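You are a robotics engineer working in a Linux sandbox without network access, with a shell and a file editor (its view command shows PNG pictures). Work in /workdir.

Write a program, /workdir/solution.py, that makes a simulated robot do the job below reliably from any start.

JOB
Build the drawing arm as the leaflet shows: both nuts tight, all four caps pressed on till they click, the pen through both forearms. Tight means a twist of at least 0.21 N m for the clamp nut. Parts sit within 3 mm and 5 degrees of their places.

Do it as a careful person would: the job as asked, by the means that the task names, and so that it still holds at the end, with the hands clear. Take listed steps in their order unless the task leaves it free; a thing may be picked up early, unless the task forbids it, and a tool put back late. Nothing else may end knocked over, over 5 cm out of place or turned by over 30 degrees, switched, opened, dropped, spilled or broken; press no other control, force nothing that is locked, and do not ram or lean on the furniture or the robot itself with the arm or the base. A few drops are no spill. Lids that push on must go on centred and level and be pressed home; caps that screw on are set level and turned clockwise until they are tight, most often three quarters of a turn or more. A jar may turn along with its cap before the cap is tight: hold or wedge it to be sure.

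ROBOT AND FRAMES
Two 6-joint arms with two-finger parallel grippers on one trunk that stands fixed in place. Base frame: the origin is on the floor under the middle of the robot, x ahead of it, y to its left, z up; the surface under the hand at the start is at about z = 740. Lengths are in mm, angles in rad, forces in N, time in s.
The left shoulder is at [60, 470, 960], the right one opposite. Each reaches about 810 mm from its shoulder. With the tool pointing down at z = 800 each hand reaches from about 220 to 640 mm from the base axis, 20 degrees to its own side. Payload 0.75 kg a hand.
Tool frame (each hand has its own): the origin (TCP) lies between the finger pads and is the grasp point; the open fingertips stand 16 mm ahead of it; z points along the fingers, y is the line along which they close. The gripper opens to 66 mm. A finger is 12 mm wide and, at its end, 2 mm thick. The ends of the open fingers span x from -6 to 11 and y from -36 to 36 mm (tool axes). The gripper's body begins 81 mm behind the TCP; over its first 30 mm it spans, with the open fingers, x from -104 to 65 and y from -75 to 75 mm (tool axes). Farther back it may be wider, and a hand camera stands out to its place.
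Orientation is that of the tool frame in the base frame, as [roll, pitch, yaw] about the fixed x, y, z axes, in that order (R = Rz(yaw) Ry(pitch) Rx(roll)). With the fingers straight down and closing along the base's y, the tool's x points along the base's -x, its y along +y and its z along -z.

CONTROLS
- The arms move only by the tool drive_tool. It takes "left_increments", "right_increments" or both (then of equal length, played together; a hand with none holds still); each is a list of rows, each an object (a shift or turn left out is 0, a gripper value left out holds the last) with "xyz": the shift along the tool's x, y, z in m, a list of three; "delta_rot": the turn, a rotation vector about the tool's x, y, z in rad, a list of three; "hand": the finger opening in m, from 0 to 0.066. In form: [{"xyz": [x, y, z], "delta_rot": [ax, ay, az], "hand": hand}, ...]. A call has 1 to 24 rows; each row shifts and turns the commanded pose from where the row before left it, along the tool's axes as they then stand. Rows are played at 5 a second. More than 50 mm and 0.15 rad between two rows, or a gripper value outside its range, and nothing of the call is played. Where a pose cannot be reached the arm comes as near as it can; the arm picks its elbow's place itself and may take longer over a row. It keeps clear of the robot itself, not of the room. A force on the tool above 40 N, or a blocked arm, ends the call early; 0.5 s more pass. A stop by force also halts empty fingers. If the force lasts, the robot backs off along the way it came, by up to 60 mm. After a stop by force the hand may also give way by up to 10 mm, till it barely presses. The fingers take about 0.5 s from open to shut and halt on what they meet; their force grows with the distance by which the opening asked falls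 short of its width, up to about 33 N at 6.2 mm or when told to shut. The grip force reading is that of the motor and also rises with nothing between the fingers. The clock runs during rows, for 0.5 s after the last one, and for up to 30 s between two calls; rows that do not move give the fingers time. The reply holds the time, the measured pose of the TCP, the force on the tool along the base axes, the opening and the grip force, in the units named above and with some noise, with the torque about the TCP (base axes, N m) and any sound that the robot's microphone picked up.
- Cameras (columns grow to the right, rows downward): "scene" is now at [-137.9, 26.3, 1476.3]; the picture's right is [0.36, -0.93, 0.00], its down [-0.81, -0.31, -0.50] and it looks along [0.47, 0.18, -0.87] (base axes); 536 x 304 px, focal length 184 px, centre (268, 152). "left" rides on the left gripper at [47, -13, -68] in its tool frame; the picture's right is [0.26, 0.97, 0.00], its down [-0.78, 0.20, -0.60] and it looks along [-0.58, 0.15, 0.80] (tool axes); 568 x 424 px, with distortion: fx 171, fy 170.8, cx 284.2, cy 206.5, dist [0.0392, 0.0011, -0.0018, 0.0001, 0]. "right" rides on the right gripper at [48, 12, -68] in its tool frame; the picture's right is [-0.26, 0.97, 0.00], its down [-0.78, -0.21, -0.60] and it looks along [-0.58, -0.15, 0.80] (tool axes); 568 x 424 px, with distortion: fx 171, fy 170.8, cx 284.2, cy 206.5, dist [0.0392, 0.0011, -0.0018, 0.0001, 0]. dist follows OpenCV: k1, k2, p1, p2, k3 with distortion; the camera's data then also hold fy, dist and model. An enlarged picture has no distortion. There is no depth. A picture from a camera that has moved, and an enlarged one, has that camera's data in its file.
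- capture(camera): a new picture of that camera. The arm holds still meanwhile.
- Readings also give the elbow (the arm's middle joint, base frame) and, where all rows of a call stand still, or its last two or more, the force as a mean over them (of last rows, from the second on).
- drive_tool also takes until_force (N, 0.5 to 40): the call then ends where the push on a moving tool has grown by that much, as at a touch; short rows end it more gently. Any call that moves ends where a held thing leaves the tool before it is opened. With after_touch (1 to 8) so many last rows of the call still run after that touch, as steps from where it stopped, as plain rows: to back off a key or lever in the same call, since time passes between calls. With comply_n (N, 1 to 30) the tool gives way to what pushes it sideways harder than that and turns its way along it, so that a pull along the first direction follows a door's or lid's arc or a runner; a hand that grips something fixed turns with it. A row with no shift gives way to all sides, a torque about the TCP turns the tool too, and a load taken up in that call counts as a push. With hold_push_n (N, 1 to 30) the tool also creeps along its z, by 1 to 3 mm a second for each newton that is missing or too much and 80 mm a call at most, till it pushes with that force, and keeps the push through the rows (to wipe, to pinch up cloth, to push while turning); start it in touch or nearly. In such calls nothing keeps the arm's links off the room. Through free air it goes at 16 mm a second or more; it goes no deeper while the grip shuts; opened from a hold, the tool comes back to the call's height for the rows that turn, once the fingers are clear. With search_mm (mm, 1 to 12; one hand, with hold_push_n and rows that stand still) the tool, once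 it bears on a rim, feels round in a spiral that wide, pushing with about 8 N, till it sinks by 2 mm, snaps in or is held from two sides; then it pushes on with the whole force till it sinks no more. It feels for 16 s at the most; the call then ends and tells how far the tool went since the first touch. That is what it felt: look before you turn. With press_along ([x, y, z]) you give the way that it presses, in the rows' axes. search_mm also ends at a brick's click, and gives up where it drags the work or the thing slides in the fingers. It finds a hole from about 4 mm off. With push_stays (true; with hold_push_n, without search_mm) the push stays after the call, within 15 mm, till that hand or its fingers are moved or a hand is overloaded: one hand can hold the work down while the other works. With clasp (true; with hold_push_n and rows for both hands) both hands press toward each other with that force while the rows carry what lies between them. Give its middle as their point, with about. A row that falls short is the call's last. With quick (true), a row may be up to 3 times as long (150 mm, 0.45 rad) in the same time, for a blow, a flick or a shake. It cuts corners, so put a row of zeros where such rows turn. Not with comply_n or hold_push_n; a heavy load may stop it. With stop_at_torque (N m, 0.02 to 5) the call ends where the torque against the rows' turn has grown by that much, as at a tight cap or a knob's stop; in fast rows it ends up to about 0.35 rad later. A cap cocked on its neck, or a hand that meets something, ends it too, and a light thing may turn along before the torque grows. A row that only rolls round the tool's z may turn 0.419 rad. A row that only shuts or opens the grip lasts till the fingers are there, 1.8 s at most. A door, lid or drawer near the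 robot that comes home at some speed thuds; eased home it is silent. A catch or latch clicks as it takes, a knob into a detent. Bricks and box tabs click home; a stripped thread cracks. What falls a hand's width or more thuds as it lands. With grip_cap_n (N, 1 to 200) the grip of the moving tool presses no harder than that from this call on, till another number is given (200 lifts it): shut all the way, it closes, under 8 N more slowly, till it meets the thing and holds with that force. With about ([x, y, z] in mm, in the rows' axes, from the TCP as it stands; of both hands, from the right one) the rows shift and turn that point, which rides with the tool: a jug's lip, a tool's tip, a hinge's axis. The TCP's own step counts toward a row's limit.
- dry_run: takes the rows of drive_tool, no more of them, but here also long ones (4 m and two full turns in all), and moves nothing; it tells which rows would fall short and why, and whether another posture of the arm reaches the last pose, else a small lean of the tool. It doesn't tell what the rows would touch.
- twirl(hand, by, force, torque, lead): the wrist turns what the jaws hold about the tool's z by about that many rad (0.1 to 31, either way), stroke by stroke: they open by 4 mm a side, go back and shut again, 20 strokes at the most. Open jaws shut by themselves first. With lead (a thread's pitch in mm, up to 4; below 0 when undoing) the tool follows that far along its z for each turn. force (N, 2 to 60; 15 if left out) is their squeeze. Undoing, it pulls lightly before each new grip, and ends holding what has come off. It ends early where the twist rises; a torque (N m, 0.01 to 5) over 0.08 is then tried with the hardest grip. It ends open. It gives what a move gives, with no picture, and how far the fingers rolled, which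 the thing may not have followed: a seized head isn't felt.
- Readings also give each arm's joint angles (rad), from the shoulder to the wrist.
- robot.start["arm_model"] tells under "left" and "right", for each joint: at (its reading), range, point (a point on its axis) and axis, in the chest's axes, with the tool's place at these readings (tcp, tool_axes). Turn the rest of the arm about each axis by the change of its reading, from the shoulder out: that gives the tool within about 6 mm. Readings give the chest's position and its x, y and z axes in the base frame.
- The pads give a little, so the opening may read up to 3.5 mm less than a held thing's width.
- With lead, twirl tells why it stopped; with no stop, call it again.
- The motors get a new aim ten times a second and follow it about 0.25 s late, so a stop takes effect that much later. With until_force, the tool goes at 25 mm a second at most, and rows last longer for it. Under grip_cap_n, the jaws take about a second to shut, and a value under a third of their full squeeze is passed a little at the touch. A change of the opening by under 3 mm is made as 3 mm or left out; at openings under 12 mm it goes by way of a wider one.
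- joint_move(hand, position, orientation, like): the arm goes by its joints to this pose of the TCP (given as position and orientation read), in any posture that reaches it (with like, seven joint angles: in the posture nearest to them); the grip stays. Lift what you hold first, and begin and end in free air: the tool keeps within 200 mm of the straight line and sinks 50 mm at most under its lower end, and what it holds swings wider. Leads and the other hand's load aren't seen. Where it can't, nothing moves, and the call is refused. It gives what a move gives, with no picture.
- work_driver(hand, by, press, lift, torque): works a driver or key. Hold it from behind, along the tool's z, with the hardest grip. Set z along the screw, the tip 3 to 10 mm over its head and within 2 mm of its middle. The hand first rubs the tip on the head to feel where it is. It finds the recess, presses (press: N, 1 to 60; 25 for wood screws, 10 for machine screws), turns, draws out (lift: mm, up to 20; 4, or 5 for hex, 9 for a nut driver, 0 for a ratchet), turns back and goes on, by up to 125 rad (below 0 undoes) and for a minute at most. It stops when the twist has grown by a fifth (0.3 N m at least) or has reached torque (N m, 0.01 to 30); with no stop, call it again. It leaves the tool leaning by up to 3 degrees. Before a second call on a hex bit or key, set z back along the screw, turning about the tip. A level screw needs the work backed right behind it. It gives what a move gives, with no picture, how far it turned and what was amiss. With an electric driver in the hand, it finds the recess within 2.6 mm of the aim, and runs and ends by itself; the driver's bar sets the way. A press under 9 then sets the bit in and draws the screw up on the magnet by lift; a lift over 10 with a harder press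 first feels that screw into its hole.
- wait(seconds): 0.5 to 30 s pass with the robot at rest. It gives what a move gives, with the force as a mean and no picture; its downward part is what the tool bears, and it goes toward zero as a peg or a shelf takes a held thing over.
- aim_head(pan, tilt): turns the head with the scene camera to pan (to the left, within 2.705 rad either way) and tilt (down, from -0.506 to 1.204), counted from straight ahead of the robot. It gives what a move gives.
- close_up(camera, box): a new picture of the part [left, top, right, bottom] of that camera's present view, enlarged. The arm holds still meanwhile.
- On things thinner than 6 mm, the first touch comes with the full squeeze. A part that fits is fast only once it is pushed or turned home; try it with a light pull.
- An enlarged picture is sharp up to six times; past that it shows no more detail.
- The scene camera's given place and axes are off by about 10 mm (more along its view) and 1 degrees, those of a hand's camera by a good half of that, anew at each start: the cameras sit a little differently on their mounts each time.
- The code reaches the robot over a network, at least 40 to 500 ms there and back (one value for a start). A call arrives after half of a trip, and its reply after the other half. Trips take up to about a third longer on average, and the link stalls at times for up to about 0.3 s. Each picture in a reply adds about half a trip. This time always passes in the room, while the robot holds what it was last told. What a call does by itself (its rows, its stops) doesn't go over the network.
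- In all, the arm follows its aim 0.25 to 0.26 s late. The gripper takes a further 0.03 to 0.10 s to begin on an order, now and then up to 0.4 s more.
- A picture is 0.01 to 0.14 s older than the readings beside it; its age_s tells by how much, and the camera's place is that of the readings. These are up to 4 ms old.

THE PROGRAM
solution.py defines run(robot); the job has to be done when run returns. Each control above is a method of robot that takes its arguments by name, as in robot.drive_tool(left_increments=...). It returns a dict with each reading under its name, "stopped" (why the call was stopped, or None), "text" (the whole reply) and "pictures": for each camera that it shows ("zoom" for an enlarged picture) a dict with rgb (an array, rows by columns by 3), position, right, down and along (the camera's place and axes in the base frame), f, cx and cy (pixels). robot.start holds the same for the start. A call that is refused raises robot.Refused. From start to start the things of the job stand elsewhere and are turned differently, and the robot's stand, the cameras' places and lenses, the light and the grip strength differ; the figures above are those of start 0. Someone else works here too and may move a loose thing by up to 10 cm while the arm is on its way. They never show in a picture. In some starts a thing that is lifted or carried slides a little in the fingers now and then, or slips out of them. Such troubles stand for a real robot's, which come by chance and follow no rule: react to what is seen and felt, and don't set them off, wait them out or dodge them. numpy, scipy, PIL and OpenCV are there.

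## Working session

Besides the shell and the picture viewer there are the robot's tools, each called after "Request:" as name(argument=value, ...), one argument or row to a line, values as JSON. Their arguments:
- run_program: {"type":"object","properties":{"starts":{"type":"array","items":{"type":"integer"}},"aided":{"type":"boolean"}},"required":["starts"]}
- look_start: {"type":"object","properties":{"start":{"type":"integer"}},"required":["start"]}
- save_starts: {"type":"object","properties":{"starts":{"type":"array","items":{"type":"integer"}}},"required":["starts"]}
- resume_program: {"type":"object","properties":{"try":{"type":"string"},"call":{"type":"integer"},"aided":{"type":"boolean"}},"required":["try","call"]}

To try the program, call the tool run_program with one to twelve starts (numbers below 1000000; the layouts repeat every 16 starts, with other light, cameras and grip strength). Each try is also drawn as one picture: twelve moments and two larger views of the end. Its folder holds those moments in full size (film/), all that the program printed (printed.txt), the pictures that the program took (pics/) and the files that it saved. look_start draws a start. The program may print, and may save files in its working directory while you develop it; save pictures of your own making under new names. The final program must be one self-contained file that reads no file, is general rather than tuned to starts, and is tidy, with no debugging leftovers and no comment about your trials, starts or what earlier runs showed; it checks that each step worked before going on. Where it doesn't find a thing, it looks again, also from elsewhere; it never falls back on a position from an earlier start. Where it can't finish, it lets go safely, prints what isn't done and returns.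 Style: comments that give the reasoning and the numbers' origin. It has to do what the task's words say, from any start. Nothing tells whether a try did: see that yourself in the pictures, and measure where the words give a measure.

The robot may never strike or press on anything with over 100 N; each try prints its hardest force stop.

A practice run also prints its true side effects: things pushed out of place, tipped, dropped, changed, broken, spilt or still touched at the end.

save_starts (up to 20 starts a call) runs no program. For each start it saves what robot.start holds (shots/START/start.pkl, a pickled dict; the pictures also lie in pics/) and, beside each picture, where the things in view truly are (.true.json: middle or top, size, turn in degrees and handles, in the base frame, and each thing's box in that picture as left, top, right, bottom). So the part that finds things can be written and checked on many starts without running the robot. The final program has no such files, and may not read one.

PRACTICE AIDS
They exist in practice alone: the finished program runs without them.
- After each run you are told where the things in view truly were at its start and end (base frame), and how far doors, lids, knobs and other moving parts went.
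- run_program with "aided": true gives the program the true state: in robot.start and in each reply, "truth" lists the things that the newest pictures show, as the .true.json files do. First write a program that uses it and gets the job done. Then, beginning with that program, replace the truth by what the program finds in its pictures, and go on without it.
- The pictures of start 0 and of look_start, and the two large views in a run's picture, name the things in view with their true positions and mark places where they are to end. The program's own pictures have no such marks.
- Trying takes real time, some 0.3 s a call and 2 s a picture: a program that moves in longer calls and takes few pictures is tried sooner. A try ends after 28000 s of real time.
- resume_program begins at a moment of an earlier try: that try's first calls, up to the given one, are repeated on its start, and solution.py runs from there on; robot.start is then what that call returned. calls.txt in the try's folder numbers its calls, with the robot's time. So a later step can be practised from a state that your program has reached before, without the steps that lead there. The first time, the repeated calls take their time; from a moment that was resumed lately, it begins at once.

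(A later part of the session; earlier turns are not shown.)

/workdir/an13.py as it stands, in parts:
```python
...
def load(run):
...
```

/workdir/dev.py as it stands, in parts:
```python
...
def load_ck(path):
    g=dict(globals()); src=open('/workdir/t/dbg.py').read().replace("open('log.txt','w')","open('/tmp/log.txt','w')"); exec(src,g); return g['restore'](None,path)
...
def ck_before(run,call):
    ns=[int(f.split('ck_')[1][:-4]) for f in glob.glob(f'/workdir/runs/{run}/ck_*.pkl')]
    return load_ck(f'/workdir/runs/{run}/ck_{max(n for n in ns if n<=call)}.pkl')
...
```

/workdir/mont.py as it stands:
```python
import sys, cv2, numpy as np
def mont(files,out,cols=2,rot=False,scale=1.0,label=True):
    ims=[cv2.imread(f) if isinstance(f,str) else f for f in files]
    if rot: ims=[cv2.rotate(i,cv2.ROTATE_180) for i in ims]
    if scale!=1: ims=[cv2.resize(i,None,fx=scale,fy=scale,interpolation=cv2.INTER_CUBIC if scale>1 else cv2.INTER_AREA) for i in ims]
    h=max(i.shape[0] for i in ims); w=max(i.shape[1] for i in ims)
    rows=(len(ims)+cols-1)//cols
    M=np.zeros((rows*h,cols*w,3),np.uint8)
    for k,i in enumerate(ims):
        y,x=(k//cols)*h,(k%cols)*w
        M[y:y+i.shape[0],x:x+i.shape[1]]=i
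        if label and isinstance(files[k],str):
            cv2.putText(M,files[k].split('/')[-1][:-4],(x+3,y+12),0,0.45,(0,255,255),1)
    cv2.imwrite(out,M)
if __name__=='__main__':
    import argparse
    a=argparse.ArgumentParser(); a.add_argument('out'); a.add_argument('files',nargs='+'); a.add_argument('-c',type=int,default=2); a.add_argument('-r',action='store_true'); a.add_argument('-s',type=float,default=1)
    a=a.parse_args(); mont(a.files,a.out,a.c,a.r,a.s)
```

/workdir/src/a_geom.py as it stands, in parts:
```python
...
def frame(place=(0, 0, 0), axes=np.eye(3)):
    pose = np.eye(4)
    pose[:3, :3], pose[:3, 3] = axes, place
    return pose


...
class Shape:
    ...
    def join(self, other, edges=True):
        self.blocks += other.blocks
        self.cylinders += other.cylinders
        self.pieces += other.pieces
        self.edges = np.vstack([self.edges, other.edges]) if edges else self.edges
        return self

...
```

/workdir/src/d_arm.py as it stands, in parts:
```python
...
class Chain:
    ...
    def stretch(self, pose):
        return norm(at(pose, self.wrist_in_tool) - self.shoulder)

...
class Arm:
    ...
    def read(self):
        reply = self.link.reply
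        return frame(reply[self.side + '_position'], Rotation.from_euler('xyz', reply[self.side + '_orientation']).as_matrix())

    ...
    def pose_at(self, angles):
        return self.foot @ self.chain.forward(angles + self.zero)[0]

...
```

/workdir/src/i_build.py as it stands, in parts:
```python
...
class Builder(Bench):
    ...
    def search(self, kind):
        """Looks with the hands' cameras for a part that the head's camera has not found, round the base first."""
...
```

```bash
cd /workdir && grep -n -A70 "TASK run the left nut" runs/025_start7/log.txt | cut -c1-190 | head -150
```

```text
229:485 TASK run the left nut down
230-487 base 0.85 [0.3 -0.4 -0.1 -0.1 -0.0 -0.2]
231-488 nut 0.93 [-0.6 0.3 7.2] [-0.0 0.3]
232-488 reach [2.7 0.4 -20.7] lean 0.07
233-491 settled 2 [-0.3 -0.1 0.2]
234-493 wound 5.79 0.00 26.90 None
235-495 base 0.86 [-0.1 0.7 0.8 -0.0 -0.0 0.3]
236-496 nut 0.92 [-0.6 0.3 6.7] [-0.2 0.0]
237-496 reach [-1.0 -1.5 4.0] lean 0.07
238-498 settled 1 [0.2 -0.0 -0.8]
239-500 wound 5.78 0.05 25.40 None
240-502 base 0.84 [0.0 0.4 0.8 -0.0 -0.1 0.2]
241-503 nut 0.90 [-0.7 0.1 5.7] [-0.3 0.2]
242-503 reach [-0.0 -1.2 2.3] lean 0.07
243-508 settled 4 [-0.4 -0.1 -1.4]
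244-510 wound 5.79 0.02 25.40 None
245-512 base 0.84 [0.6 -0.0 0.6 -0.0 -0.2 -0.2]
246-513 nut 0.91 [-0.6 0.3 4.4] [-0.2 0.1]
247-513 reach [-0.1 -2.0 2.3] lean 0.07
248-516 settled 2 [-0.2 -0.6 0.3]
249-518 wound 5.78 -0.01 25.60 None
250-520 base 0.83 [0.0 0.4 0.8 -0.0 -0.0 0.1]
251-521 nut 0.92 [-0.6 0.2 3.4] [-0.2 0.1]
252-521 reach [-1.3 -0.8 3.3] lean 0.07
253-524 settled 2 [-0.4 -0.1 0.4]
254-526 wound 5.79 0.05 25.60 None
255-529 base 0.28 [3.6 -7.5 0.4 -0.0 0.0 3.0]
256-529 TROUBLE run the left nut down: the base is not where it was
257:539 TASK run the left nut down
258-542 base 0.85 [-0.3 -0.2 0.7 -0.0 -0.1 -0.2]
259-543 nut 0.92 [-0.7 0.1 2.0] [-0.1 0.2]
260-543 reach [3.2 -2.4 -17.2] lean 0.07
261-549 settled 5 [-0.5 0.2 1.1]
262-551 wound 5.78 0.05 25.40 None
263-553 base 0.85 [0.3 0.1 0.7 0.0 -0.2 -0.0]
264-554 nut 0.92 [-0.7 0.2 1.1] [-0.2 0.1]
265-554 reach [-0.8 -0.5 2.8] lean 0.07
266-556 settled 1 [-0.2 0.2 0.1]
267-558 wound 5.79 0.06 25.40 None
268-560 base 0.85 [0.2 0.1 0.7 0.0 -0.2 -0.0]
269-561 nut 0.93 [-0.7 0.3 -0.0] [-0.2 0.1]
270-561 reach [-0.4 0.1 2.8] lean 0.07
271-567 settled 5 [0.2 0.8 0.3]
272-569 wound 0.99 -0.02 25.80 stopped in row 4 (left hand): the torque grew by the amount asked; the commanded pose is now the measured one
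273-571 CHECKPOINT run the left nut down t 1419 cpu 101
274-571 TASK fit the right nut
275-576 inspect nut 0.16 [-5.3 9.0 -0.0 0.0 0.0 0.0]
276-577 inspect nut 0.21 [-10.0 9.8 -0.0 -0.0 -0.0 0.0]
277-577 TROUBLE fit the right nut: the nut is not where it was
278-587 TASK fit the right nut
279-589 inspect nut 0.97 [-0.7 1.2 0.1 0.2 0.3 -1.3]
280-597 settled 6 [0.1 -0.9 -0.6]
281-600 grip 26.90 miss [2.2 1.7 0.0 0.2 -0.2 0.0] [1.3 0.9 -0.2 0.4 -0.3 0.1]
282-601 move right True 1.58 lean 10.00 [0.0 0.0 7.5] 44 44
283-604 load nut 0.90 [-0.5 0.5 0.8 -0.0 0.2 -0.6] 0.90
284-604 seat-base 0.87 [-0.7 -0.1 0.3 0.2 -0.1 -0.2]
285-604 room 0.86 80.44 2.97
286-611 settled 6 [-0.2 -0.1 -1.6]
287-611 hover [-0.1 0.0 -0.2]
288-612 peck 0 [0.1 -1.1 -6.5] radial -0.77 aimed [-0.3 -0.4] [5.5 5.8 2.8]
289-613 sunk [0.4 -0.6 7.0] 3.50 [-1.5 -0.2 2.9]
290-616 after 0.85 [0.1 -0.0 7.0] [0.6 -0.2] []
291-616 CHECKPOINT fit the right nut t 1527 cpu 108
292-616 TASK run the right nut down
293-618 base 0.82 [0.6 -0.4 0.1 -0.1 -0.0 0.3]
294-619 nut 0.89 [-0.6 -0.2 7.0] [-0.5 -0.2]
295-619 reach [-0.7 -1.1 -28.5] lean 6.42
296-626 settled 6 [-0.9 0.1 -0.9]
297-628 wound 5.80 0.03 25.60 None
298-630 base 0.82 [-0.6 -0.9 0.5 0.1 -0.1 -0.7]
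299-631 nut 0.87 [-0.8 -0.3 6.5] [-0.1 0.0]
300-631 reach [-1.1 -0.8 4.7] lean 5.92
301-637 settled 5 [-0.8 -0.4 0.1]
302-639 wound 5.78 0.03 25.60 None
303-641 base 0.78 [-1.6 -1.8 0.3 0.2 -0.0 -0.8]
304-642 nut 0.84 [-0.8 -0.3 5.3] [-0.1 0.0]
305-642 reach [-3.4 -0.6 3.0] lean 4.92
306-645 settled 2 [0.2 0.1 1.3]
307-647 wound 5.78 0.04 25.60 None
308-649 base 0.86 [-0.2 -0.6 0.1 0.2 -0.0 -0.5]
309-650 nut 0.86 [-0.7 -0.3 4.0] [-0.2 -0.0]
310-650 reach [-0.1 0.2 4.7] lean 4.42
311-654 settled 3 [0.5 -0.3 1.6]
312-656 wound 5.78 0.04 25.80 None
313-658 base 0.83 [-1.0 -0.9 0.3 0.2 -0.1 -0.6]
314-659 nut 0.86 [-0.8 -0.3 3.0] [-0.1 -0.1]
315-659 reach [-2.1 -1.1 3.9] lean 3.92
316-668 settled 8 [-0.7 -0.8 -1.3]
317-670 wound 5.78 0.06 25.60 None
318-672 base 0.81 [-0.0 -0.7 0.5 0.2 -0.1 -0.3]
319-673 nut 0.85 [-0.7 -0.3 2.1] [-0.2 0.1]
320-673 reach [-0.9 1.2 4.0] lean 3.42
321-677 settled 3 [0.4 -0.2 1.2]
322-679 wound 5.73 -0.07 25.60 stopped in row 15 (right hand): the torque grew by the amount asked; the commanded pose is now the measured one
323-681 CHECKPOINT run the right nut down t 1686 cpu 110
324-681 TASK tighten the right nut
325-683 base 0.23 [8.2 -0.2 -0.9 -0.1 -0.0 -1.1]
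326-683 TROUBLE tighten the right nut: the base is not where it was
327-693 TASK tighten the right nut
```

```bash
cd /workdir && for s in 7 12; do echo == $s; awk '/TASK tighten the right nut/{f=1} /TASK fit the left upper/{f=0} f' runs/025_start$s/log.txt | cut -c1-110 | head -70; done
```

```text
== 7
681 TASK tighten the right nut
683 base 0.23 [8.2 -0.2 -0.9 -0.1 -0.0 -1.1]
683 TROUBLE tighten the right nut: the base is not where it was
693 TASK tighten the right nut
696 base 0.80 [-0.8 -0.2 0.3 0.2 -0.0 -0.1]
697 nut 0.92 [-0.6 -0.3 0.6] [-0.2 -0.2]
697 reach [-3.0 0.4 -27.7] lean 0.09
701 settled 3 [0.8 -0.1 -0.8]
703 wound 0.44 0.06 26.20 None
704 wound 0.45 0.10 26.20 None
705 wound 0.45 0.09 26.00 None
706 wound 0.45 0.12 26.00 None
707 wound 0.45 0.11 25.20 None
708 wound 0.45 0.09 25.20 None
709 wound 0.45 0.13 25.20 None
710 wound 0.45 0.17 25.20 None
711 wound 0.45 0.17 25.20 None
712 wound 0.45 0.20 25.20 None
713 wound 0.45 0.27 25.20 None
714 wound 0.44 0.28 25.20 None
715 probe 0.24 142.41
716 probe 0.23 143.31
717 probe 0.26 144.06
718 probe 0.26 144.53
721 base 0.91 [-0.5 0.1 0.2 -0.1 -0.3 -0.5]
722 nut 0.94 [-0.2 -0.6 -0.4] [-0.1 -0.3]
722 TROUBLE tighten the right nut: the right nut is not tight
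732 TASK run the right nut down
735 base 0.86 [-0.5 0.0 0.7 0.2 -0.2 0.0]
736 nut 0.92 [-1.0 -0.3 -0.4] [-0.1 -0.3]
736 reach [1.0 1.2 -23.3] lean 0.09
740 settled 3 [0.2 0.3 0.7]
742 wound 2.37 0.01 0.00 stopped in row 7 (right hand): the held thing left the tool; the commanded pose is no
744 CHECKPOINT run the right nut down t 1868 cpu 118
744 TASK tighten the right nut
746 base 0.16 [-7.5 1.3 0.4 0.0 -0.0 1.0]
746 TROUBLE tighten the right nut: the base is not where it was
756 TASK tighten the right nut
759 base 0.88 [-0.3 -0.2 0.8 0.1 -0.1 0.1]
760 nut 0.90 [-0.9 -0.5 -0.3] [-0.1 -0.1]
760 reach [1.5 0.1 -21.5] lean 0.09
765 settled 4 [-0.2 -0.2 0.4]
767 wound 0.28 -0.18 25.00 stopped in row 18 (right hand): the torque grew by the amount asked; the commanded 
769 wound 0.09 -0.08 25.20 stopped in row 7 (right hand): the torque grew by the amount asked; the commanded p
771 probe 0.23 -145.27
772 probe 0.20 -144.92
773 probe 0.25 -144.17
774 probe 0.22 -143.59
777 base 0.80 [-0.4 -0.2 0.7 0.0 0.0 -0.3]
778 nut 0.85 [-0.5 0.1 -0.1] [-0.1 0.0]
778 CHECKPOINT tighten the right nut t 1941 cpu 123
778 TASK tighten the left nut
783 base 0.91 [0.1 0.4 0.9 -0.1 -0.2 0.0]
784 nut 0.92 [-0.4 0.2 0.2] [-0.1 0.3]
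784 reach [1.4 -1.1 -17.9] lean 0.07
788 settled 3 [0.3 0.8 -0.7]
790 wound 0.22 0.04 26.00 stopped in row 14 (left hand): the torque grew by the amount asked; the commanded po
792 wound 0.01 -0.05 26.00 stopped in row 4 (left hand): the torque grew by the amount asked; the commanded po
794 probe 0.07 -153.12
795 probe 0.33 -153.01
796 probe 0.43 -152.84
799 base 0.87 [0.1 0.5 0.7 -0.2 -0.1 -0.1]
800 nut 0.91 [-0.5 0.4 -0.4] [-0.1 0.4]
800 CHECKPOINT tighten the left nut t 1989 cpu 124
== 12
674 TASK tighten the right nut
676 base 0.36 [6.0 2.7 0.1 -0.1 -0.0 -1.5]
676 TROUBLE tighten the right nut: the base is not where it was
692 TASK tighten the right nut
695 base 0.84 [-0.2 -0.4 0.3 -0.0 -0.2 0.1]
696 nut 0.91 [-0.7 -0.1 0.0] [-0.3 -0.2]
696 reach [0.8 -0.7 -24.7] lean 6.92
700 settled 3 [-0.2 0.4 0.3]
702 wound 0.43 0.23 26.90 None
703 wound 0.46 0.21 27.30 None
704 wound 0.44 0.28 27.30 None
705 wound 0.44 0.35 27.30 None
706 wound 0.46 0.17 26.20 None
707 wound 0.20 -0.06 25.20 stopped in row 12 (right hand): the torque grew by the amount asked; the commanded 
709 wound 0.01 -0.09 25.20 stopped in row 4 (right hand): the torque grew by the amount asked; the commanded p
711 probe 0.10 -26.01
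712 probe 0.35 -25.95
713 probe 0.48 -25.62
716 base 0.93 [-0.2 -1.1 0.2 -0.1 -0.1 -0.6]
717 nut 0.91 [-0.0 0.4 -0.1] [0.1 0.2]
717 CHECKPOINT tighten the right nut t 1717 cpu 151
717 TASK tighten the left nut
722 base 0.93 [0.3 0.5 0.2 -0.0 -0.1 0.0]
723 nut 0.95 [-0.5 0.3 -0.8] [-0.2 0.2]
723 reach [1.5 -0.2 -22.4] lean 0.08
726 settled 2 [-0.1 0.1 -0.8]
728 wound 0.02 -0.01 25.00 stopped in row 4 (left hand): the torque grew by the amount asked; the commanded po
730 wound 0.01 -0.11 25.00 stopped in row 4 (left hand): the torque grew by the amount asked; the commanded po
732 probe 0.23 -164.25
733 probe 0.35 -164.14
734 probe 0.41 -163.86
737 base 0.90 [-0.4 -0.2 0.1 -0.0 -0.1 -0.0]
738 nut 0.95 [-0.5 0.3 -1.0] [-0.2 0.3]
738 CHECKPOINT tighten the left nut t 1755 cpu 152
```

```bash
cd /workdir && cat > an30.py <<'E'
import pickle,glob,sys,numpy as np,re
for run in sys.argv[1:]:
    print(run)
    log=open(run+'/log.txt').read()
    names={int(m[1]):m[2] for m in re.finditer(r'^(\d+) CHECKPOINT (.*) t \d+',log,re.M)}
    for f in sorted(glob.glob(run+'/ck_*.pkl'),key=lambda f:int(re.search(r'ck_(\d+)',f)[1])):
        S=pickle.load(open(f,'rb')); b=S['base']
        print('  ',S['calls'],names.get(S['calls']),np.round(b[:2,3],1),round(float(np.degrees(np.arctan2(b[1,0],b[0,0]))),1))
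E
python3 an30.py runs/025_start7 runs/025_start12 runs/025_start11 runs/025_start0; python3 mont.py /tmp/m.png runs/025_start7/n0524_base.jpg runs/025_start7/n0520_base.jpg runs/025_start7/n0529_base.jpg runs/025_start7/n0672_base.jpg runs/025_start7/n0683_base.jpg -c 2 -s 1 2>&1 | tail -1; ls runs/025_start7 | grep -E "n05[23]"
```

```text
runs/025_start7
   59 set up [523.6  -6.4] -0.6
   87 bring the base within reach [411.5  -4.5] -1.3
   111 fit the left servo [411.2  -4. ] -1.3
   157 fit the right servo [411.8  -4.6] -1.3
   400 fit the slate [386.6  -1.4] -0.2
   431 fit the clamp bar [386.3  -0.6] -0.4
   485 fit the left nut [386.4  -1.3] -0.3
   571 run the left nut down [414.5  20.1] 2.6
   616 fit the right nut [414.3  20. ] 2.5
   681 run the right nut down [411.6  14.7] -0.2
   744 run the right nut down [379.   -0.9] -12.5
   778 tighten the right nut [352.7  14.7] -21.2
   800 tighten the left nut [352.9  15.6] -21.3
   825 fit the left upper arm [352.7  16.3] -21.0
   889 fit the right upper arm [350.1  14.5] -22.7
   936 fit the left shaft cap [349.6  15.2] -22.5
   975 fit the right shaft cap [350.1  15. ] -22.8
   1009 fit the right ring [350.   15.5] -22.6
   1034 fit the footed forearm [349.8  15.2] -22.6
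runs/025_start12
   64 set up [ 425.1 -102.5] -0.3
   132 bring the base within reach [406.5 -22.3] 0.4
   334 fit the left servo [416.7  21.9] 13.8
   359 fit the right servo [416.2  21.3] 13.8
   418 fit the slate [417.   23.2] 13.7
   471 fit the clamp bar [416.4  22.1] 13.8
   494 fit the left nut [416.2  20.6] 13.5
   567 run the left nut down [418.7  25.3] 17.9
   615 fit the right nut [416.4  24.1] 17.3
   674 run the right nut down [416.1  21.2] 16.3
   717 tighten the right nut [394.2  15.4] 14.3
   738 tighten the left nut [394.2  15.7] 14.3
   763 fit the left upper arm [394.3  16.7] 14.4
   806 fit the right upper arm [394.4  15.6] 14.1
   831 fit the left shaft cap [395.4  16.7] 14.3
   855 fit the right shaft cap [395.6  16.9] 14.3
   908 fit the right ring [395.2  13.8] 13.3
runs/025_start11
   61 set up [473.   48.8] 0.0
   124 bring the base within reach [408.5   4. ] 1.7
   167 fit the left servo [406.1   1.6] 2.1
   195 fit the right servo [406.2   1.4] 2.1
   223 fit the slate [407.3   2.1] 2.1
   249 fit the clamp bar [405.8   1.9] 2.0
   290 fit the left nut [406.6   2.3] 2.2
   363 run the left nut down [414.1  14.5] 2.7
   394 fit the right nut [414.   14.3] 2.8
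   452 run the right nut down [412.8   9.7] 1.3
runs/025_start0
   59 set up [463.2  53.9] 0.4
   92 bring the base within reach [409.8   6.5] 1.3
   118 fit the left servo [408.5   6.4] 1.3
   152 fit the right servo [409.1   6.9] 1.4
   197 fit the slate [408.4   5.8] 1.2
   229 fit the clamp bar [408.3   6.4] 1.2
   251 fit the left nut [408.3   5.8] 1.1
   326 run the left nut down [411.8   8.4] 1.2
   365 fit the right nut [410.9  10.3] 1.2
   452 run the right nut down [374.7 -17.6] -9.8
   473 tighten the right nut [373.9 -18.3] -10.5
   499 tighten the left nut [372.8 -19.3] -10.2
AttributeError: 'NoneType' object has no attribute 'shape'
n0520_base.jpg
n0521_nut.jpg
n0529_base.jpg
```

```bash
cd /workdir && python3 mont.py /tmp/m.png runs/025_start7/n0520_base.jpg runs/025_start7/n0529_base.jpg runs/025_start7/n0672_base.jpg runs/025_start7/n0683_base.jpg -c 2 -s 1 2>&1 | tail -1; sed -n '520,535p' runs/025_start7/calls.txt | cut -c1-220
```

```text
520 1304.1 s close_up
521 1304.7 s close_up
522 1306.7 s drive_tool
523 1308.9 s drive_tool
524 1311.2 s drive_tool
525 1314.6 s drive_tool
526 1318.7 s drive_tool
527 1323.3 s drive_tool
528 1326.0 s drive_tool
529 1326.3 s close_up
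530 1328.3 s drive_tool
531 1331.2 s drive_tool
532 1336.9 s drive_tool
533 1338.3 s drive_tool
534 1338.6 s close_up
535 1339.1 s close_up
```

View /tmp/m.png

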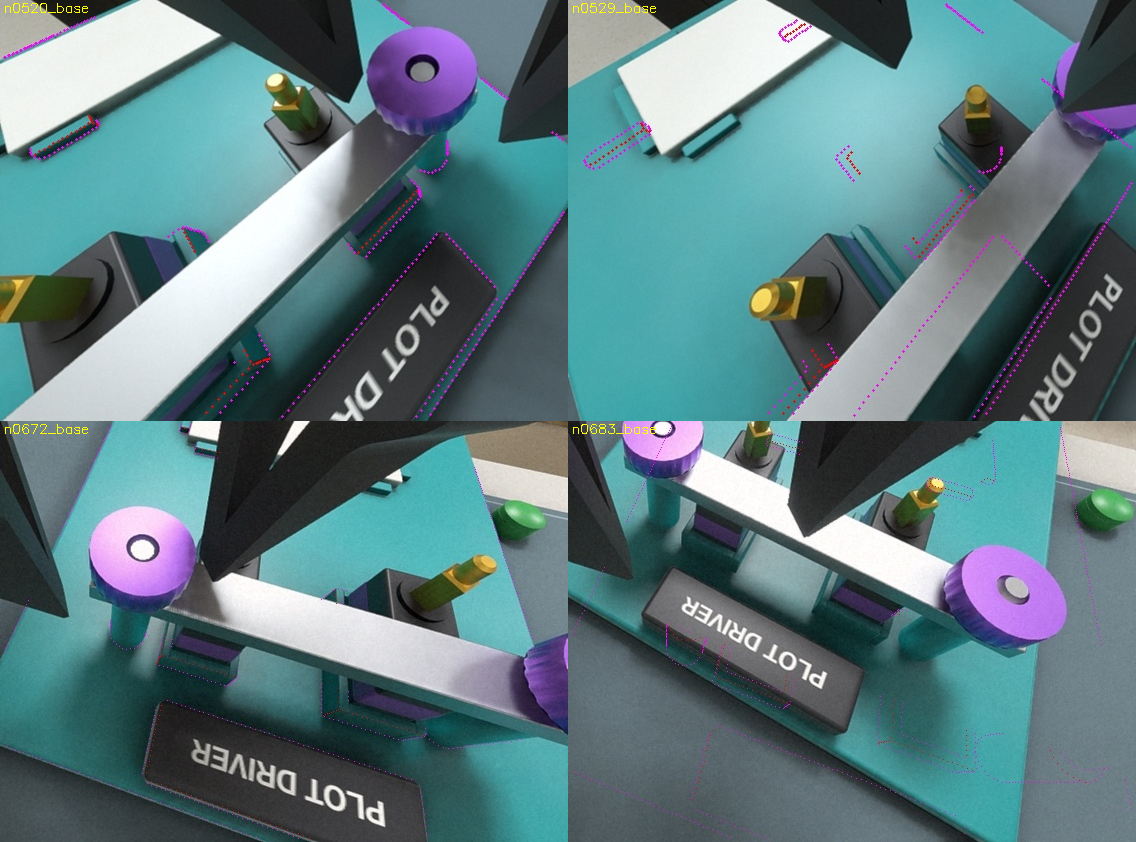

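```bash
cd /workdir && awk '/TASK fit the left upper/{f=1} f' runs/025_start7/log.txt | grep -v -E "settled|^[0-9]+ room" | cut -c1-125 | head -190
```

```text
800 TASK fit the left upper arm
802 inspect upper arm 0.82 [-0.1 -3.9 0.9 0.0 1.0 -0.5]
810 grip 16.80 miss [1.0 -0.1 0.9 -0.2 -0.1 -0.1] [0.5 0.3 0.0 0.1 -0.2 -0.0]
811 move left True 0.57 lean -15.00 [18.0 0.0 5.5] 34 34
815 load upper arm 0.99 [-0.9 -0.1 0.4 0.1 0.4 0.4] 0.99
815 seat-base 0.89 [-0.1 0.7 0.4 -0.0 -0.0 0.3]
815 seat-carrier 0.89 [0.3 0.1 -0.4 0.6 -0.0 0.4]
818 hover [-0.1 0.0 0.1]
819 peck 0 [-1.9 0.5 -6.4] radial -1.58 aimed [-0.3 0.4] [-0.4 0.3 2.1]
820 sunk [-0.8 -0.0 7.2] 7.60 [2.1 -3.0 2.8]
821 sunk [-0.5 -0.2 0.9] -0.82 [1.0 -0.5 7.6]
822 sunk [-0.3 -0.3 0.6] -4.00 [-1.6 1.1 11.6]
825 after 0.87 [-0.5 0.1 0.3] [1.5 -0.4] []
825 CHECKPOINT fit the left upper arm t 2049 cpu 127
825 TASK fit the right upper arm
828 inspect upper arm 0.87 [-0.0 -3.3 0.1 -0.9 -0.0 -0.8]
833 grip 17.40 miss [-0.9 1.4 -0.1 0.2 -0.0 -0.1] [-0.1 0.1 -0.3 0.0 -0.0 -0.0]
834 move left False 0.02 lean 5.00 [0.0 0.0 7.0] 34 34
837 load upper arm 0.92 [-0.5 -0.0 0.3 0.0 -0.0 -0.0] 0.92
847 inspect upper arm 0.78 [0.7 -0.4 -0.7 -0.1 0.2 0.3]
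853 grip 17.00 miss [1.1 1.0 0.3 0.2 -0.4 0.0] [-0.2 0.1 -0.3 0.1 0.1 0.2]
854 move right True 0.59 lean 10.00 [18.0 0.0 5.5] 34 29
859 load upper arm 0.92 [-0.6 0.8 0.4 0.2 -0.0 0.9] 0.92
859 seat-base 0.95 [0.5 -0.8 -0.3 0.2 0.1 -0.2]
859 seat-carrier 0.84 [-0.8 0.1 -0.4 0.3 -0.3 0.5]
862 hover [0.1 0.1 -0.3]
863 peck 0 [-0.0 2.3 0.3] radial 1.90 aimed [-0.3 -0.4] [-1.8 -0.2 5.4]
864 peck 1 [0.7 0.8 -0.6] radial 1.06 aimed [-0.2 -1.1] [0.3 -0.1 4.4]
865 peck 2 [-0.3 0.8 -0.2] radial 0.46 aimed [-0.3 -1.6] [0.2 2.2 3.4]
866 peck 3 [0.1 0.5 -0.2] radial 0.50 aimed [0.2 -1.0] [0.3 1.3 2.7]
867 peck 4 [-1.1 -0.5 -1.4] radial -1.02 aimed [-0.6 -1.5] [0.3 1.1 2.4]
868 peck 5 [-0.2 -1.3 0.2] radial -1.14 aimed [1.0 -1.5] [-3.4 -4.5 5.1]
869 peck 6 [-2.1 -1.7 -0.5] radial -2.55 aimed [0.5 0.2] [-5.7 -6.3 9.4]
870 peck 7 [0.9 -0.1 0.1] radial 0.44 aimed [1.0 -0.5] [-2.6 -2.0 5.7]
871 peck 8 [1.9 2.9 0.2] radial 3.43 aimed [2.1 0.6] [1.4 3.0 9.8]
872 peck 9 [-0.8 1.0 0.3] radial 0.33 aimed [-0.1 -0.1] [-1.9 -0.8 5.8]
875 load upper arm 0.94 [0.0 0.1 -0.1 0.1 0.0 -0.6] 0.94
875 seat-base 0.87 [-3.2 -1.0 0.3 0.1 -0.1 -1.5]
875 seat-carrier 0.85 [0.5 0.9 -0.0 0.5 -0.1 0.0]
881 hover [0.2 0.3 0.0]
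882 peck 0 [-0.5 -1.9 -4.2] radial -1.87 aimed [-0.3 -0.4] [-2.6 -3.9 2.0]
883 sunk [0.0 -0.7 11.5] 9.81 [1.3 -0.6 2.5]
884 sunk [0.2 -0.4 5.2] 3.50 [0.0 1.3 4.3]
885 sunk [0.3 -0.5 0.1] -2.80 [0.0 -0.6 6.7]
886 sunk [0.4 -0.4 -0.0] -4.00 [0.9 1.5 9.3]
889 after 0.85 [0.0 0.6 1.1] [1.7 -0.3] []
889 CHECKPOINT fit the right upper arm t 2210 cpu 138
889 TASK fit the left shaft cap
893 inspect shaft cap 0.93 [-0.7 0.4 0.3 -0.0 -0.1 4.6]
900 grip 17.00 miss [0.9 -0.5 0.9 -0.1 0.1 -0.0] [1.3 -1.5 0.1 -0.4 -0.3 0.0]
901 move left True 0.13 lean -10.00 [0.0 0.0 6.5] 34 34
905 load shaft cap 0.98 [-1.0 0.2 -0.9 -0.0 -0.2 0.1] 0.98
905 seat-base 0.89 [-0.6 1.1 0.5 -0.2 0.2 0.0]
905 seat-carrier 0.88 [-0.0 0.0 -0.1 0.0 -0.2 -0.1]
910 hover [0.0 0.2 0.1]
911 peck 0 [2.2 -0.3 1.7] radial 1.59 aimed [-0.3 0.4] [2.5 -2.7 3.8]
912 peck 1 [0.5 -0.1 -0.1] radial 0.36 aimed [-1.0 0.4] [1.1 -3.0 2.2]
913 peck 2 [0.5 -1.7 0.5] radial 1.63 aimed [-1.0 -0.1] [1.8 -2.2 2.4]
914 peck 3 [0.3 -0.0 -0.1] radial 0.21 aimed [-0.7 1.0] [1.9 -3.3 2.4]
915 peck 4 [-0.1 0.1 -0.3] radial -0.15 aimed [-1.6 0.5] [1.6 -2.4 2.5]
916 peck 5 [2.0 -0.2 0.1] radial 1.40 aimed [-0.4 -0.0] [-1.2 0.7 5.6]
917 peck 6 [1.4 0.8 -0.1] radial 0.16 aimed [-1.6 1.1] [-1.7 1.5 5.3]
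918 peck 7 [0.3 -1.9 0.4] radial 1.65 aimed [-2.3 -0.8] [1.3 -2.3 2.1]
919 peck 8 [2.5 -0.3 -0.0] radial 1.81 aimed [-1.0 0.7] [1.1 -2.4 2.1]
920 peck 9 [-0.4 0.5 -1.0] radial -0.61 aimed [-3.4 0.8] [-1.4 -1.0 2.7]
923 load shaft cap 0.98 [-0.2 0.1 0.6 0.0 -0.2 -0.1] 0.98
923 seat-base 0.87 [0.1 -0.4 -0.1 0.1 0.1 0.2]
923 seat-carrier 0.89 [0.2 -0.1 -0.3 -0.3 -0.3 -0.1]
927 hover [0.4 0.1 0.1]
928 peck 0 [0.3 0.3 -3.0] radial -0.10 aimed [-0.3 0.4] [2.5 -5.7 2.1]
929 sunk [0.6 0.1 3.2] -1.50 [-2.2 -0.8 3.3]
930 press 1 [402.0 26.5 833.2] [-3.7 3.8 6.1] 0
931 press 2 [402.0 26.6 833.0] [-0.7 0.0 12.2] 0
932 press 3 [401.9 26.4 831.8] [3.0 -3.0 17.1] 1
936 after 0.93 [-0.1 0.1 0.6] [0.2 0.7] snap
936 CHECKPOINT fit the left shaft cap t 2329 cpu 144
936 TASK fit the right shaft cap
939 inspect shaft cap 0.97 [1.4 0.4 -1.3 0.3 -0.0 3.8]
949 grip 16.80 miss [0.5 -0.2 -1.9 -0.0 -0.2 0.1] [-0.3 0.4 -0.1 0.1 0.1 0.0]
950 move right True 0.08 lean 0.00 [0.0 0.0 6.5] 34 34
954 load shaft cap 0.97 [-0.8 0.4 0.6 -0.0 -0.1 0.0] 0.97
954 seat-base 0.96 [0.6 -0.3 -0.3 0.1 -0.1 -0.2]
954 seat-carrier 0.83 [-1.0 -0.0 -0.4 0.2 1.0 -0.1]
963 hover [-0.6 0.3 0.1]
964 peck 0 [-3.9 -1.1 -0.8] radial -3.22 aimed [-0.3 -0.4] [1.2 3.4 15.2]
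965 peck 1 [-1.5 -3.1 -0.5] radial -3.38 aimed [1.2 0.1] [-4.1 -5.9 10.8]
966 peck 2 [-1.5 -1.4 -0.6] radial -1.99 aimed [1.9 0.9] [-4.3 -5.0 12.0]
967 peck 3 [-0.3 1.2 -0.7] radial 0.80 aimed [2.8 2.3] [-0.7 -1.3 11.9]
968 peck 4 [-1.2 1.8 -0.9] radial 0.72 aimed [2.1 1.6] [0.1 3.6 15.5]
969 peck 5 [0.5 -1.0 -7.2] radial -0.53 aimed [3.8 0.7] [-3.3 -3.1 3.4]
970 sunk [1.0 -0.5 0.6] -1.50 [-3.5 -2.2 10.7]
971 press 1 [378.3 -32.6 828.8] [-3.2 -2.0 15.9] 1
975 after 0.98 [0.8 0.4 0.8] [0.4 0.4] snap snap
975 CHECKPOINT fit the right shaft cap t 2424 cpu 148
975 TASK fit the right ring
979 inspect ring 0.90 [-0.6 -0.1 0.1 0.3 0.1 -7.2]
986 grip 16.80 miss [2.2 -0.8 0.1 0.0 -0.2 0.1] [-0.5 0.0 -0.7 0.0 0.0 0.0]
987 move right True 0.71 lean 4.03 [0.0 0.0 5.5] 34 34
991 load ring 0.98 [-0.2 0.4 1.2 0.0 -0.2 -0.1] 0.98
991 seat-base 0.93 [-0.1 0.5 -0.1 -0.1 -0.0 0.1]
991 seat-carrier 0.81 [0.1 -0.4 -0.2 -0.5 0.2 -0.2]
1000 hover [0.1 -0.1 0.1]
1001 peck 0 [-0.5 -1.2 -3.4] radial -1.33 aimed [-0.3 -0.4] [1.3 1.4 3.9]
1002 sunk [0.9 -1.9 18.3] 16.62 [1.5 3.2 3.3]
1003 sunk [1.2 -1.9 11.6] 10.33 [2.3 1.1 2.6]
1004 sunk [1.1 -1.9 5.3] 3.64 [2.7 2.1 3.2]
1005 sunk [1.2 -2.3 -0.5] -2.67 [3.3 2.7 4.1]
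1006 sunk [1.5 -2.6 -3.3] -4.00 [1.5 0.8 2.9]
1009 after 0.95 [0.8 -2.4 0.1] [2.6 -0.0] snap snap
1009 CHECKPOINT fit the right ring t 2501 cpu 153
1009 TASK fit the footed forearm
1013 inspect footed forearm 0.87 [-0.6 -2.5 -0.3 0.4 0.3 -0.3]
1018 grip 13.00 miss [-0.5 1.0 -0.5 -0.0 -0.1 -0.1] [-0.4 -0.0 -1.4 0.1 0.3 0.0]
1019 move left True 0.79 lean 10.22 [22.0 0.0 6.0] 30 30
1023 load footed forearm 0.87 [0.1 0.0 -0.3 0.0 -0.0 0.4] 0.87
1023 seat-base 0.88 [-0.3 -0.3 -0.2 -0.0 -0.2 -0.0]
1023 seat-carrier 0.88 [0.0 0.3 0.5 0.3 -0.1 0.1]
1025 hover [-0.1 0.2 0.1]
1026 peck 0 [0.2 0.2 -2.9] radial -0.04 aimed [-0.3 0.4] [0.8 -0.9 2.2]
1027 sunk [0.4 0.3 18.4] 17.14 [1.7 -2.7 2.2]
1028 sunk [0.6 0.3 12.2] 10.41 [0.9 -2.2 3.5]
1029 sunk [0.4 0.1 5.9] 4.19 [0.7 -0.8 3.7]
1030 sunk [0.7 -0.1 -0.2] -2.14 [2.3 -1.4 4.1]
1031 sunk [0.8 -0.2 -0.7] -4.00 [3.2 -1.6 6.6]
1034 after 0.87 [1.0 -0.9 -1.0] [3.4 -0.9] snap snap
1034 CHECKPOINT fit the footed forearm t 2559 cpu 157
1034 TASK fit the left ring
1038 inspect ring 1.00 [-0.6 -0.3 0.1 0.2 -0.2 2.5]
1048 grip 16.60 miss [-0.9 0.1 1.0 0.3 -0.0 0.2] [-0.0 0.1 -0.9 0.1 0.2 -0.1]
1049 move right True 1.20 lean 24.44 [0.0 0.0 5.5] 34 34
1052 load ring 0.95 [-0.2 0.6 1.1 0.0 -0.0 0.3] 0.95
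1052 seat-base 0.94 [0.6 -0.1 -0.2 0.1 -0.0 0.1]
1052 seat-carrier 0.71 [0.1 0.1 -1.0 0.7 0.4 -0.9]
1061 hover [-0.8 0.6 -0.0]
1062 peck 0 [-3.6 -4.6 -4.8] radial -5.81 aimed [-0.2 -0.4] [-3.0 -3.3 6.5]
1063 sunk [-3.4 -3.2 8.2] 5.25 [-0.3 0.2 9.0]
1064 sunk [-3.1 -1.9 7.0] 0.17 [-0.7 0.9 10.5]
1065 sunk [-2.8 -1.5 6.6] -0.99 [2.7 3.8 11.2]
1066 wiggled [-1.7 -3.1 -0.4] [4.6 7.1 10.4]
1067 sunk [-1.4 -2.4 -0.7] -4.00 [1.6 2.0 11.2]
1070 after 0.49 [1.4 -1.3 -1.4] [0.8 5.3] snap pop thud
1070 TROUBLE fit the left ring: the left ring is not in its place
1080 TASK fit the left ring
1083 inspect ring 0.54 [-2.4 -4.8 0.0 0.0 0.0 -1.0]
1084 inspect ring 0.41 [-6.6 -16.7 -0.1 -0.0 -0.0 5.4]
1084 TROUBLE fit the left ring: the ring is not where it was
1094 TASK fit the left ring
1097 inspect ring 0.51 [-2.6 -5.3 -0.0 0.0 0.0 -1.5]
1098 inspect ring 0.40 [-2.9 -9.4 0.0 -0.0 -0.0 0.1]
1098 TROUBLE fit the left ring: the ring is not where it was
1108 TASK fit the left ring
1111 inspect ring 0.50 [-14.2 -26.8 -11.4 4.9 21.6 -154.9]
1112 inspect ring 0.27 [-6.5 -6.1 -0.0 0.0 -0.0 -10.3]
1112 TROUBLE fit the left ring: the ring is not where it was
1122 TASK fit the left ring
1124 inspect ring 0.45 [5.3 -0.8 0.1 0.2 -0.0 2.0]
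1125 inspect ring 0.56 [4.9 -0.9 0.3 -0.0 -0.0 -0.0]
1125 TROUBLE fit the left ring: the ring is not where it was
```

```bash
cd /workdir && cat dev.py | head -60; cat > an31.py <<'E'
import pickle,sys,numpy as np
from dev import *
run=sys.argv[1]; a,z=int(sys.argv[2]),int(sys.argv[3])
b=load_ck(ck_before(run,a)) 
R=pickle.load(open(run+'/rec.pkl','rb'))
for c,side,aim,q,F,M,mean,load in R:
    if a<=c<=z:
        arm=b.arms[side=='right']
        P,A=arm.pose_at(q),arm.pose_at(aim)
        print(c,side[0],'pos',np.round(P[:3,3],1),'aim-pos',np.round(A[:3,3]-P[:3,3],1),'dq mrad',np.round((aim-q)*1e3).astype(int),'F',F,'st',round(arm.chain.stretch(frame(-arm.offset)@P)))
E
python3 an31.py runs/025_start7 905 933
```

```text
import pickle, sys, glob
for f in sorted(glob.glob('/workdir/src/*.py')): exec(compile(open(f).read(),f,'exec'))
from mont import mont
def draw(view,items,scale=1,rot=True):
    im=cv2.resize(view.rgb[...,::-1].copy(),None,fx=scale,fy=scale,interpolation=cv2.INTER_CUBIC)
    for it in items:
        sh,pose=it[:2]; bl=it[2] if len(it)>2 else ()
        _,px,n,o=edge_samples(view,sh,pose,bl)
        for p,oo in zip(px,o):
            q=tuple(int(round(v)) for v in (p+.5)*scale-.5)
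            cv2.circle(im,q,0 if scale<2 else 1,(255,0,255) if oo else (0,0,255),-1)
    return cv2.rotate(im,cv2.ROTATE_180) if rot else im
def refine_dims(make,dims,views,poses,free,reaches=(6,4,3,2),spread=(30,30,30,.1,.1,.1),blockers=None):
    """alternate pose fit and dimension fit (numeric)"""
    dims=dict(dims)
    for reach in reaches:
        sh=make(**dims)
        poses=[fit([(v,sh,np.eye(4),())],p,spread,(reach,reach))[0] for v,p in zip(views,poses)]
        H=np.zeros((len(free)+6*len(views),)*2); g=np.zeros(len(H))
        for k,(v,p) in enumerate(zip(views,poses)):
            pt,px,n,o=edge_samples(v,sh,p)
            pl,st=edge_candidates(v,px,n,reach)
            w=st*np.exp(-.5*(pl/max(reach/3,.7))**2); w/=w.sum(1,keepdims=True)+.15
            J=np.zeros((len(pt),len(H)))
            for j,name in enumerate(free):
                d=dict(dims); d[name]+=0.02
                pt2,px2,_,_=edge_samples(v,make(**d),p)
                from scipy.spatial import cKDTree
                dist,idx=cKDTree(pt2).query(pt)
                J[:,j]=np.where(dist<0.1,((px2[idx]-px)*n).sum(1)/0.02,0)
            for j in range(6):
                e=np.zeros(6); e[j]=1e-3 if j<3 else 1e-5
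                J[:,len(free)+6*k+j]=((v.project(at(p@untwist(e),pt))-px)*n).sum(1)/e[j]
            H+=J.T@(J*w.sum(1,keepdims=True)); g+=J.T@(w*pl).sum(1)
        H+=np.diag([1.]*len(free)+list(1/np.square(spread))*len(views))
        x=np.linalg.solve(H,g)
        for j,name in enumerate(free): dims[name]+=x[j]
        poses=[p@untwist(x[len(free)+6*k:][:6]) for k,p in enumerate(poses)]
    sd=np.sqrt(np.diag(np.linalg.inv(H)))
    print(' '.join(f'{n}={dims[n]:.2f}({sd[j]*.5:.2f})' for j,n in enumerate(free)))
    return dims,poses
def coarse(v,sh,p,reach=60):
    best=None
    for sc in (0.94,0.97,1,1.03,1.06):
        c=at(p,sh.corners.mean(0)); q=frame((c-v.pose[:3,3])*(sc-1))@p
        _,px,n,o=edge_samples(v,sh,q)
        d,s=slide(v,(px,n),reach)
        z=at(inv(v.pose),at(q,sh.corners.mean(0)))[2]
        q=frame(v.pose[:3,:3]@np.r_[d*z/v.f,0])@q
        q,share=fit([(v,sh,np.eye(4),())],q,(20,20,20,.04,.04,.04))
        if best is None or share>best[0]: best=(share,q)
    return best[1]
def defaults(make):
    import inspect
    return {k:v.default for k,v in inspect.signature(make).parameters.items()}
BOARD={**{k:(465,50) for k in(0,6,9,11)},1:(465,0),2:(465,0),3:(515,-100),4:(515,-50),5:(465,-50),14:(465,-50),7:(515,0),10:(515,0),8:(465,-100),12:(415,-100),13:(565,-150),15:(565,-50)}
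import json, os
def note(*a): pass
def say(*a,**k): print(*a)
def load_ck(path):Traceback (most recent call last):
  File "/workdir/an31.py", line 4, in <module>
    b=load_ck(ck_before(run,a))
              ~~~~~~~~~^^^^^^^
  File "/workdir/dev.py", line 74, in ck_before
    return load_ck(f'/workdir/runs/{run}/ck_{max(n for n in ns if n<=call)}.pkl')
                                             ~~~^^^^^^^^^^^^^^^^^^^^^^^^^^
ValueError: max() iterable argument is empty
```

```bash
cd /workdir && sed -n '60,100p' dev.py; sed -i "s/b=load_ck(ck_before(run,a))/b=ck_before(run,a)/; s#open(run+'/rec.pkl'#open('runs/'+run+'/rec.pkl'#" an31.py; python3 an31.py 025_start7 905 933
```

```text
def load_ck(path):
    g=dict(globals()); src=open('/workdir/t/dbg.py').read().replace("open('log.txt','w')","open('/tmp/log.txt','w')"); exec(src,g); return g['restore'](None,path)
def pic(run,n,cam='zoom'):
    j=json.load(open(f'/workdir/runs/{run}/pics/{n:03d}_{cam}.json')); j['rgb']=cv2.imread(f'/workdir/runs/{run}/pics/{n:03d}_{cam}.png')[...,::-1].copy(); return j
def hand_view(arm,p):
    view=View(p,arm.gain); view.angles=arm.chain.inverse(view.pose@inv(arm.given_mount)); view.tool=arm.pose_at(view.angles); view.pose=view.tool@arm.mount; return view
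np.set_printoptions(suppress=True,linewidth=200,precision=2)
def tw(p): return twist(p)*[1,1,1,57.3,57.3,57.3]
def pic_at(run,call):
    calls=[int(l.split()[0]) for l in open(f'/workdir/runs/{run}/calls.txt') if 'close_up' in l or 'capture' in l]
    files=sorted((f for f in os.listdir(f'/workdir/runs/{run}/pics') if f.endswith('.png') and not f.startswith('000')),key=lambda f:int(f.split('_')[0]))
    n,cam=files[calls.index(call)][:-4].split('_'); return pic(run,int(n),cam)
def ck_before(run,call):
    ns=[int(f.split('ck_')[1][:-4]) for f in glob.glob(f'/workdir/runs/{run}/ck_*.pkl')]
    return load_ck(f'/workdir/runs/{run}/ck_{max(n for n in ns if n<=call)}.pkl')
def view_at(run,call,b=None):
    b=b or ck_before(run,call); p=pic_at(run,call)
    R=pickle.load(open(f'/workdir/runs/{run}/rec.pkl','rb')); side=[r for r in R if r[0]<call][-1][1]
    arm=b.arms[side=='right']; return b,arm,hand_view(arm,p)
906 l pos [400.2  23.7 846.5] aim-pos [ 3.8 -3.2 26.5] dq mrad [ -2 -51   8  -1 -11   1] F [9.0, -10.4, -0.6] st 538
907 l pos [404.1  24.1 843.5] aim-pos [2.8 2.2 3.8] dq mrad [ -5 -13  13  -6 -11  -3] F [-1.8, 1.6, 1.1] st 537
908 l pos [401.3  26.3 839.9] aim-pos [4.  1.2 6.5] dq mrad [ -5 -16   9  -6 -12  -4] F [1.6, -3.0, 1.9] st 536
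909 l pos [401.1  26.7 839.3] aim-pos [4.5 0.7 8.5] dq mrad [ -8 -17   3   4  -6 -12] F [2.9, -3.5, 2.4] st 535
910 l pos [401.7  26.4 840.1] aim-pos [4.2 0.6 9.2] dq mrad [ -5 -18   4  -4  -6  -7] F [-2.1, 1.6, 0.9] st 535
911 l pos [403.9  25.7 841.5] aim-pos [1.8 1.5 2.8] dq mrad [ -4 -14  18  -1 -19  -4] F [2.5, -2.7, 3.8] st 536
912 l pos [402.1  25.9 839.7] aim-pos [2.8 1.3 4.6] dq mrad [ -5 -14  12  -2 -13   4] F [1.1, -3.0, 2.2] st 535
913 l pos [402.1  24.4 840.3] aim-pos [2.8 2.2 4. ] dq mrad [ -5 -13  11  -4  -8   3] F [1.8, -2.2, 2.4] st 535
914 l pos [402.1  26.  839.7] aim-pos [3.2 1.8 4.6] dq mrad [ -5 -15  15  -5 -15   1] F [1.9, -3.3, 2.4] st 535
915 l pos [401.7  26.1 839.4] aim-pos [2.6 1.2 4.8] dq mrad [ -3 -16  15  -6 -17   6] F [1.6, -2.4, 2.5] st 535
916 l pos [403.7  25.8 839.9] aim-pos [1.9 1.  4.4] dq mrad [ -3 -13  11  -3 -11   6] F [-1.2, 0.7, 5.6] st 535
917 l pos [403.1  26.8 839.7] aim-pos [1.2 1.  4.5] dq mrad [ -3 -19  22  -1 -21  -1] F [-1.7, 1.5, 5.3] st 535
918 l pos [401.9  24.2 840.2] aim-pos [1.7 1.8 4.1] dq mrad [ -4 -15  14  -3 -11   1] F [1.3, -2.3, 2.1] st 535
919 l pos [404.3  25.7 839.8] aim-pos [0.7 1.7 4.5] dq mrad [ -1 -20  23  -7 -18  10] F [1.1, -2.4, 2.1] st 536
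920 l pos [401.4  26.5 838.8] aim-pos [1.1 1.1 5.4] dq mrad [ -1 -18  17  -6 -14  11] F [-1.4, -1.0, 2.7] st 534
921 l pos [421.3  26.4 850.4] aim-pos [2.6 0.6 7.7] dq mrad [ -2 -19  11  -8 -11   5] F [-2.0, 3.1, 2.6] st 548
924 l pos [401.5  24.4 841.7] aim-pos [ 1.4 -2.6 29.7] dq mrad [  2 -66  26  -3 -17   8] F [9.1, -11.5, -1.3] st 540
925 l pos [402.8  25.9 839.1] aim-pos [ 3.   0.8 11.2] dq mrad [ -4 -28  15  -3 -13  -4] F [3.1, -4.8, 5.9] st 538
926 l pos [402.4  26.  838.8] aim-pos [ 2.6  0.6 13.8] dq mrad [ -1 -31  12  -9  -5   3] F [3.4, -6.4, 4.4] st 536
927 l pos [401.2  25.4 841.1] aim-pos [ 3.1  1.4 11.6] dq mrad [ -5 -31  21  -4 -16  -5] F [2.7, -4.6, 1.2] st 537
928 l pos [401.9  26.3 836.8] aim-pos [2.2 1.3 8.4] dq mrad [ -3 -20  10  -6  -4   0] F [2.5, -5.7, 2.1] st 534
929 l pos [402.1  26.1 835.1] aim-pos [2.  1.4 5.3] dq mrad [ -3 -16  13  -5 -10   0] F [-2.2, -0.8, 3.3] st 534
930 l pos [402.   26.5 833.2] aim-pos [-0.5  3.4 -0.9] dq mrad [-3 -6 14 -1 -3  0] F [-3.7, 3.8, 6.1] st 533
931 l pos [402.   26.6 833. ] aim-pos [-3.   5.9 -8.6] dq mrad [-2  4 22  1 -4  1] F [-0.7, 0.0, 12.2] st 533
932 l pos [401.9  26.4 831.8] aim-pos [ -5.7   8.8 -15.3] dq mrad [ 0 13 26 -3  3  6] F [3.0, -3.0, 17.1] st 533
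933 l pos [401.8  26.1 831.8] aim-pos [2.4 1.4 8.5] dq mrad [ -2 -23  15 -11 -10   5] F [-1.8, 1.1, 1.0] st 534
```

```bash
cd /workdir && cat > an32.py <<'E'
import re,glob,sys,numpy as np,collections
D=collections.defaultdict(list)
for f in sum((glob.glob(f'runs/{r}_start*/log.txt') for r in sys.argv[1:]),[]):
    task=None; pecks=[]; last=None
    def flush():
        global pecks,last
        if pecks and last is not None and last[2]<9:
            for p in pecks: D[task].append((np.hypot(*(p[:2]-last[:2])),p[2]))
        pecks=[]; last=None
    for l in open(f):
        w=l.split()
        if w[1]=='TASK': flush(); task=re.sub('left |right |fit the ','',' '.join(w[2:]))
        elif w[1]=='hover': flush()
        elif w[1]=='peck': pecks.append(np.array(re.search(r'\[(.*?)\]',l)[1].split(),float)); last=None
        elif w[1] in('sunk','wiggled'): last=np.array(re.search(r'\[(.*?)\]',l)[1].split(),float)
for k,v in D.items():
    v=sorted(v); print(k,len(v)); print('   ',' '.join(f'{d:.1f}{"*" if z<-2.2 else ""}({z:.1f})' for d,z in v))
E
python3 an32.py 025
```

```text
servo 26
    0.3*(-4.4) 0.3*(-2.6) 0.4(-2.2) 0.4*(-5.2) 0.6*(-4.3) 0.6(0.2) 0.6*(-6.0) 0.6*(-6.0) 0.7*(-3.0) 0.7*(-3.6) 0.9*(-4.1) 1.0(-0.0) 1.2(-0.4) 1.2*(-6.6) 1.9(0.4) 2.0(-0.7) 3.0*(-4.7) 3.8(0.6) 4.7(0.8) 4.7(-2.2) 4.8(0.7) 5.6(0.8) 5.9(0.4) 6.4(0.8) 6.6(0.1) 7.1(-0.0)
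slate 17
    0.1*(-2.9) 0.2*(-3.4) 0.3*(-2.4) 0.4*(-2.7) 0.6*(-3.7) 0.8(-0.4) 0.9(-0.4) 1.1(-0.2) 1.2*(-3.0) 1.3(-0.2) 1.3(-2.1) 1.4*(-4.1) 1.5(-0.3) 1.6(-0.3) 1.9(-1.3) 2.3(-0.2) 2.7(-1.8)
clamp bar 13
    0.3*(-2.6) 0.4*(-2.5) 0.5*(-5.5) 0.8(-1.5) 1.4*(-6.6) 1.4(-0.2) 1.5(-1.1) 1.6(-1.2) 1.7(-0.2) 2.5(-0.1) 2.6(-1.1) 2.7*(-4.5) 3.8(-0.2)
nut 17
    0.1*(-3.8) 0.2*(-3.4) 0.3*(-3.4) 0.3*(-3.0) 0.5(-1.5) 0.6*(-5.2) 0.6*(-6.5) 0.6*(-3.1) 0.7(-1.3) 0.7*(-7.0) 0.8(-1.7) 1.3(-0.8) 1.5(-0.8) 1.6(-0.1) 2.0(-0.9) 2.1*(-5.2) 2.3(-0.7)
upper arm 11
    0.1*(-4.2) 1.0(0.3) 1.4(-1.0) 1.6*(-4.8) 1.7*(-4.2) 1.8*(-6.4) 2.0(0.1) 2.1(-1.6) 2.9*(-4.6) 2.9(-0.5) 3.6*(-3.8)
shaft cap 10
    0.3*(-2.3) 0.4*(-3.0) 0.7*(-7.2) 0.9(-0.1) 1.0*(-5.2) 2.1(-0.7) 2.7(-0.6) 3.2(-0.9) 3.6(-0.5) 4.9(-0.8)
ring 3
    0.5*(-3.8) 2.4*(-3.4) 3.1*(-4.8)
footed forearm 1
    0.7*(-2.9)
```

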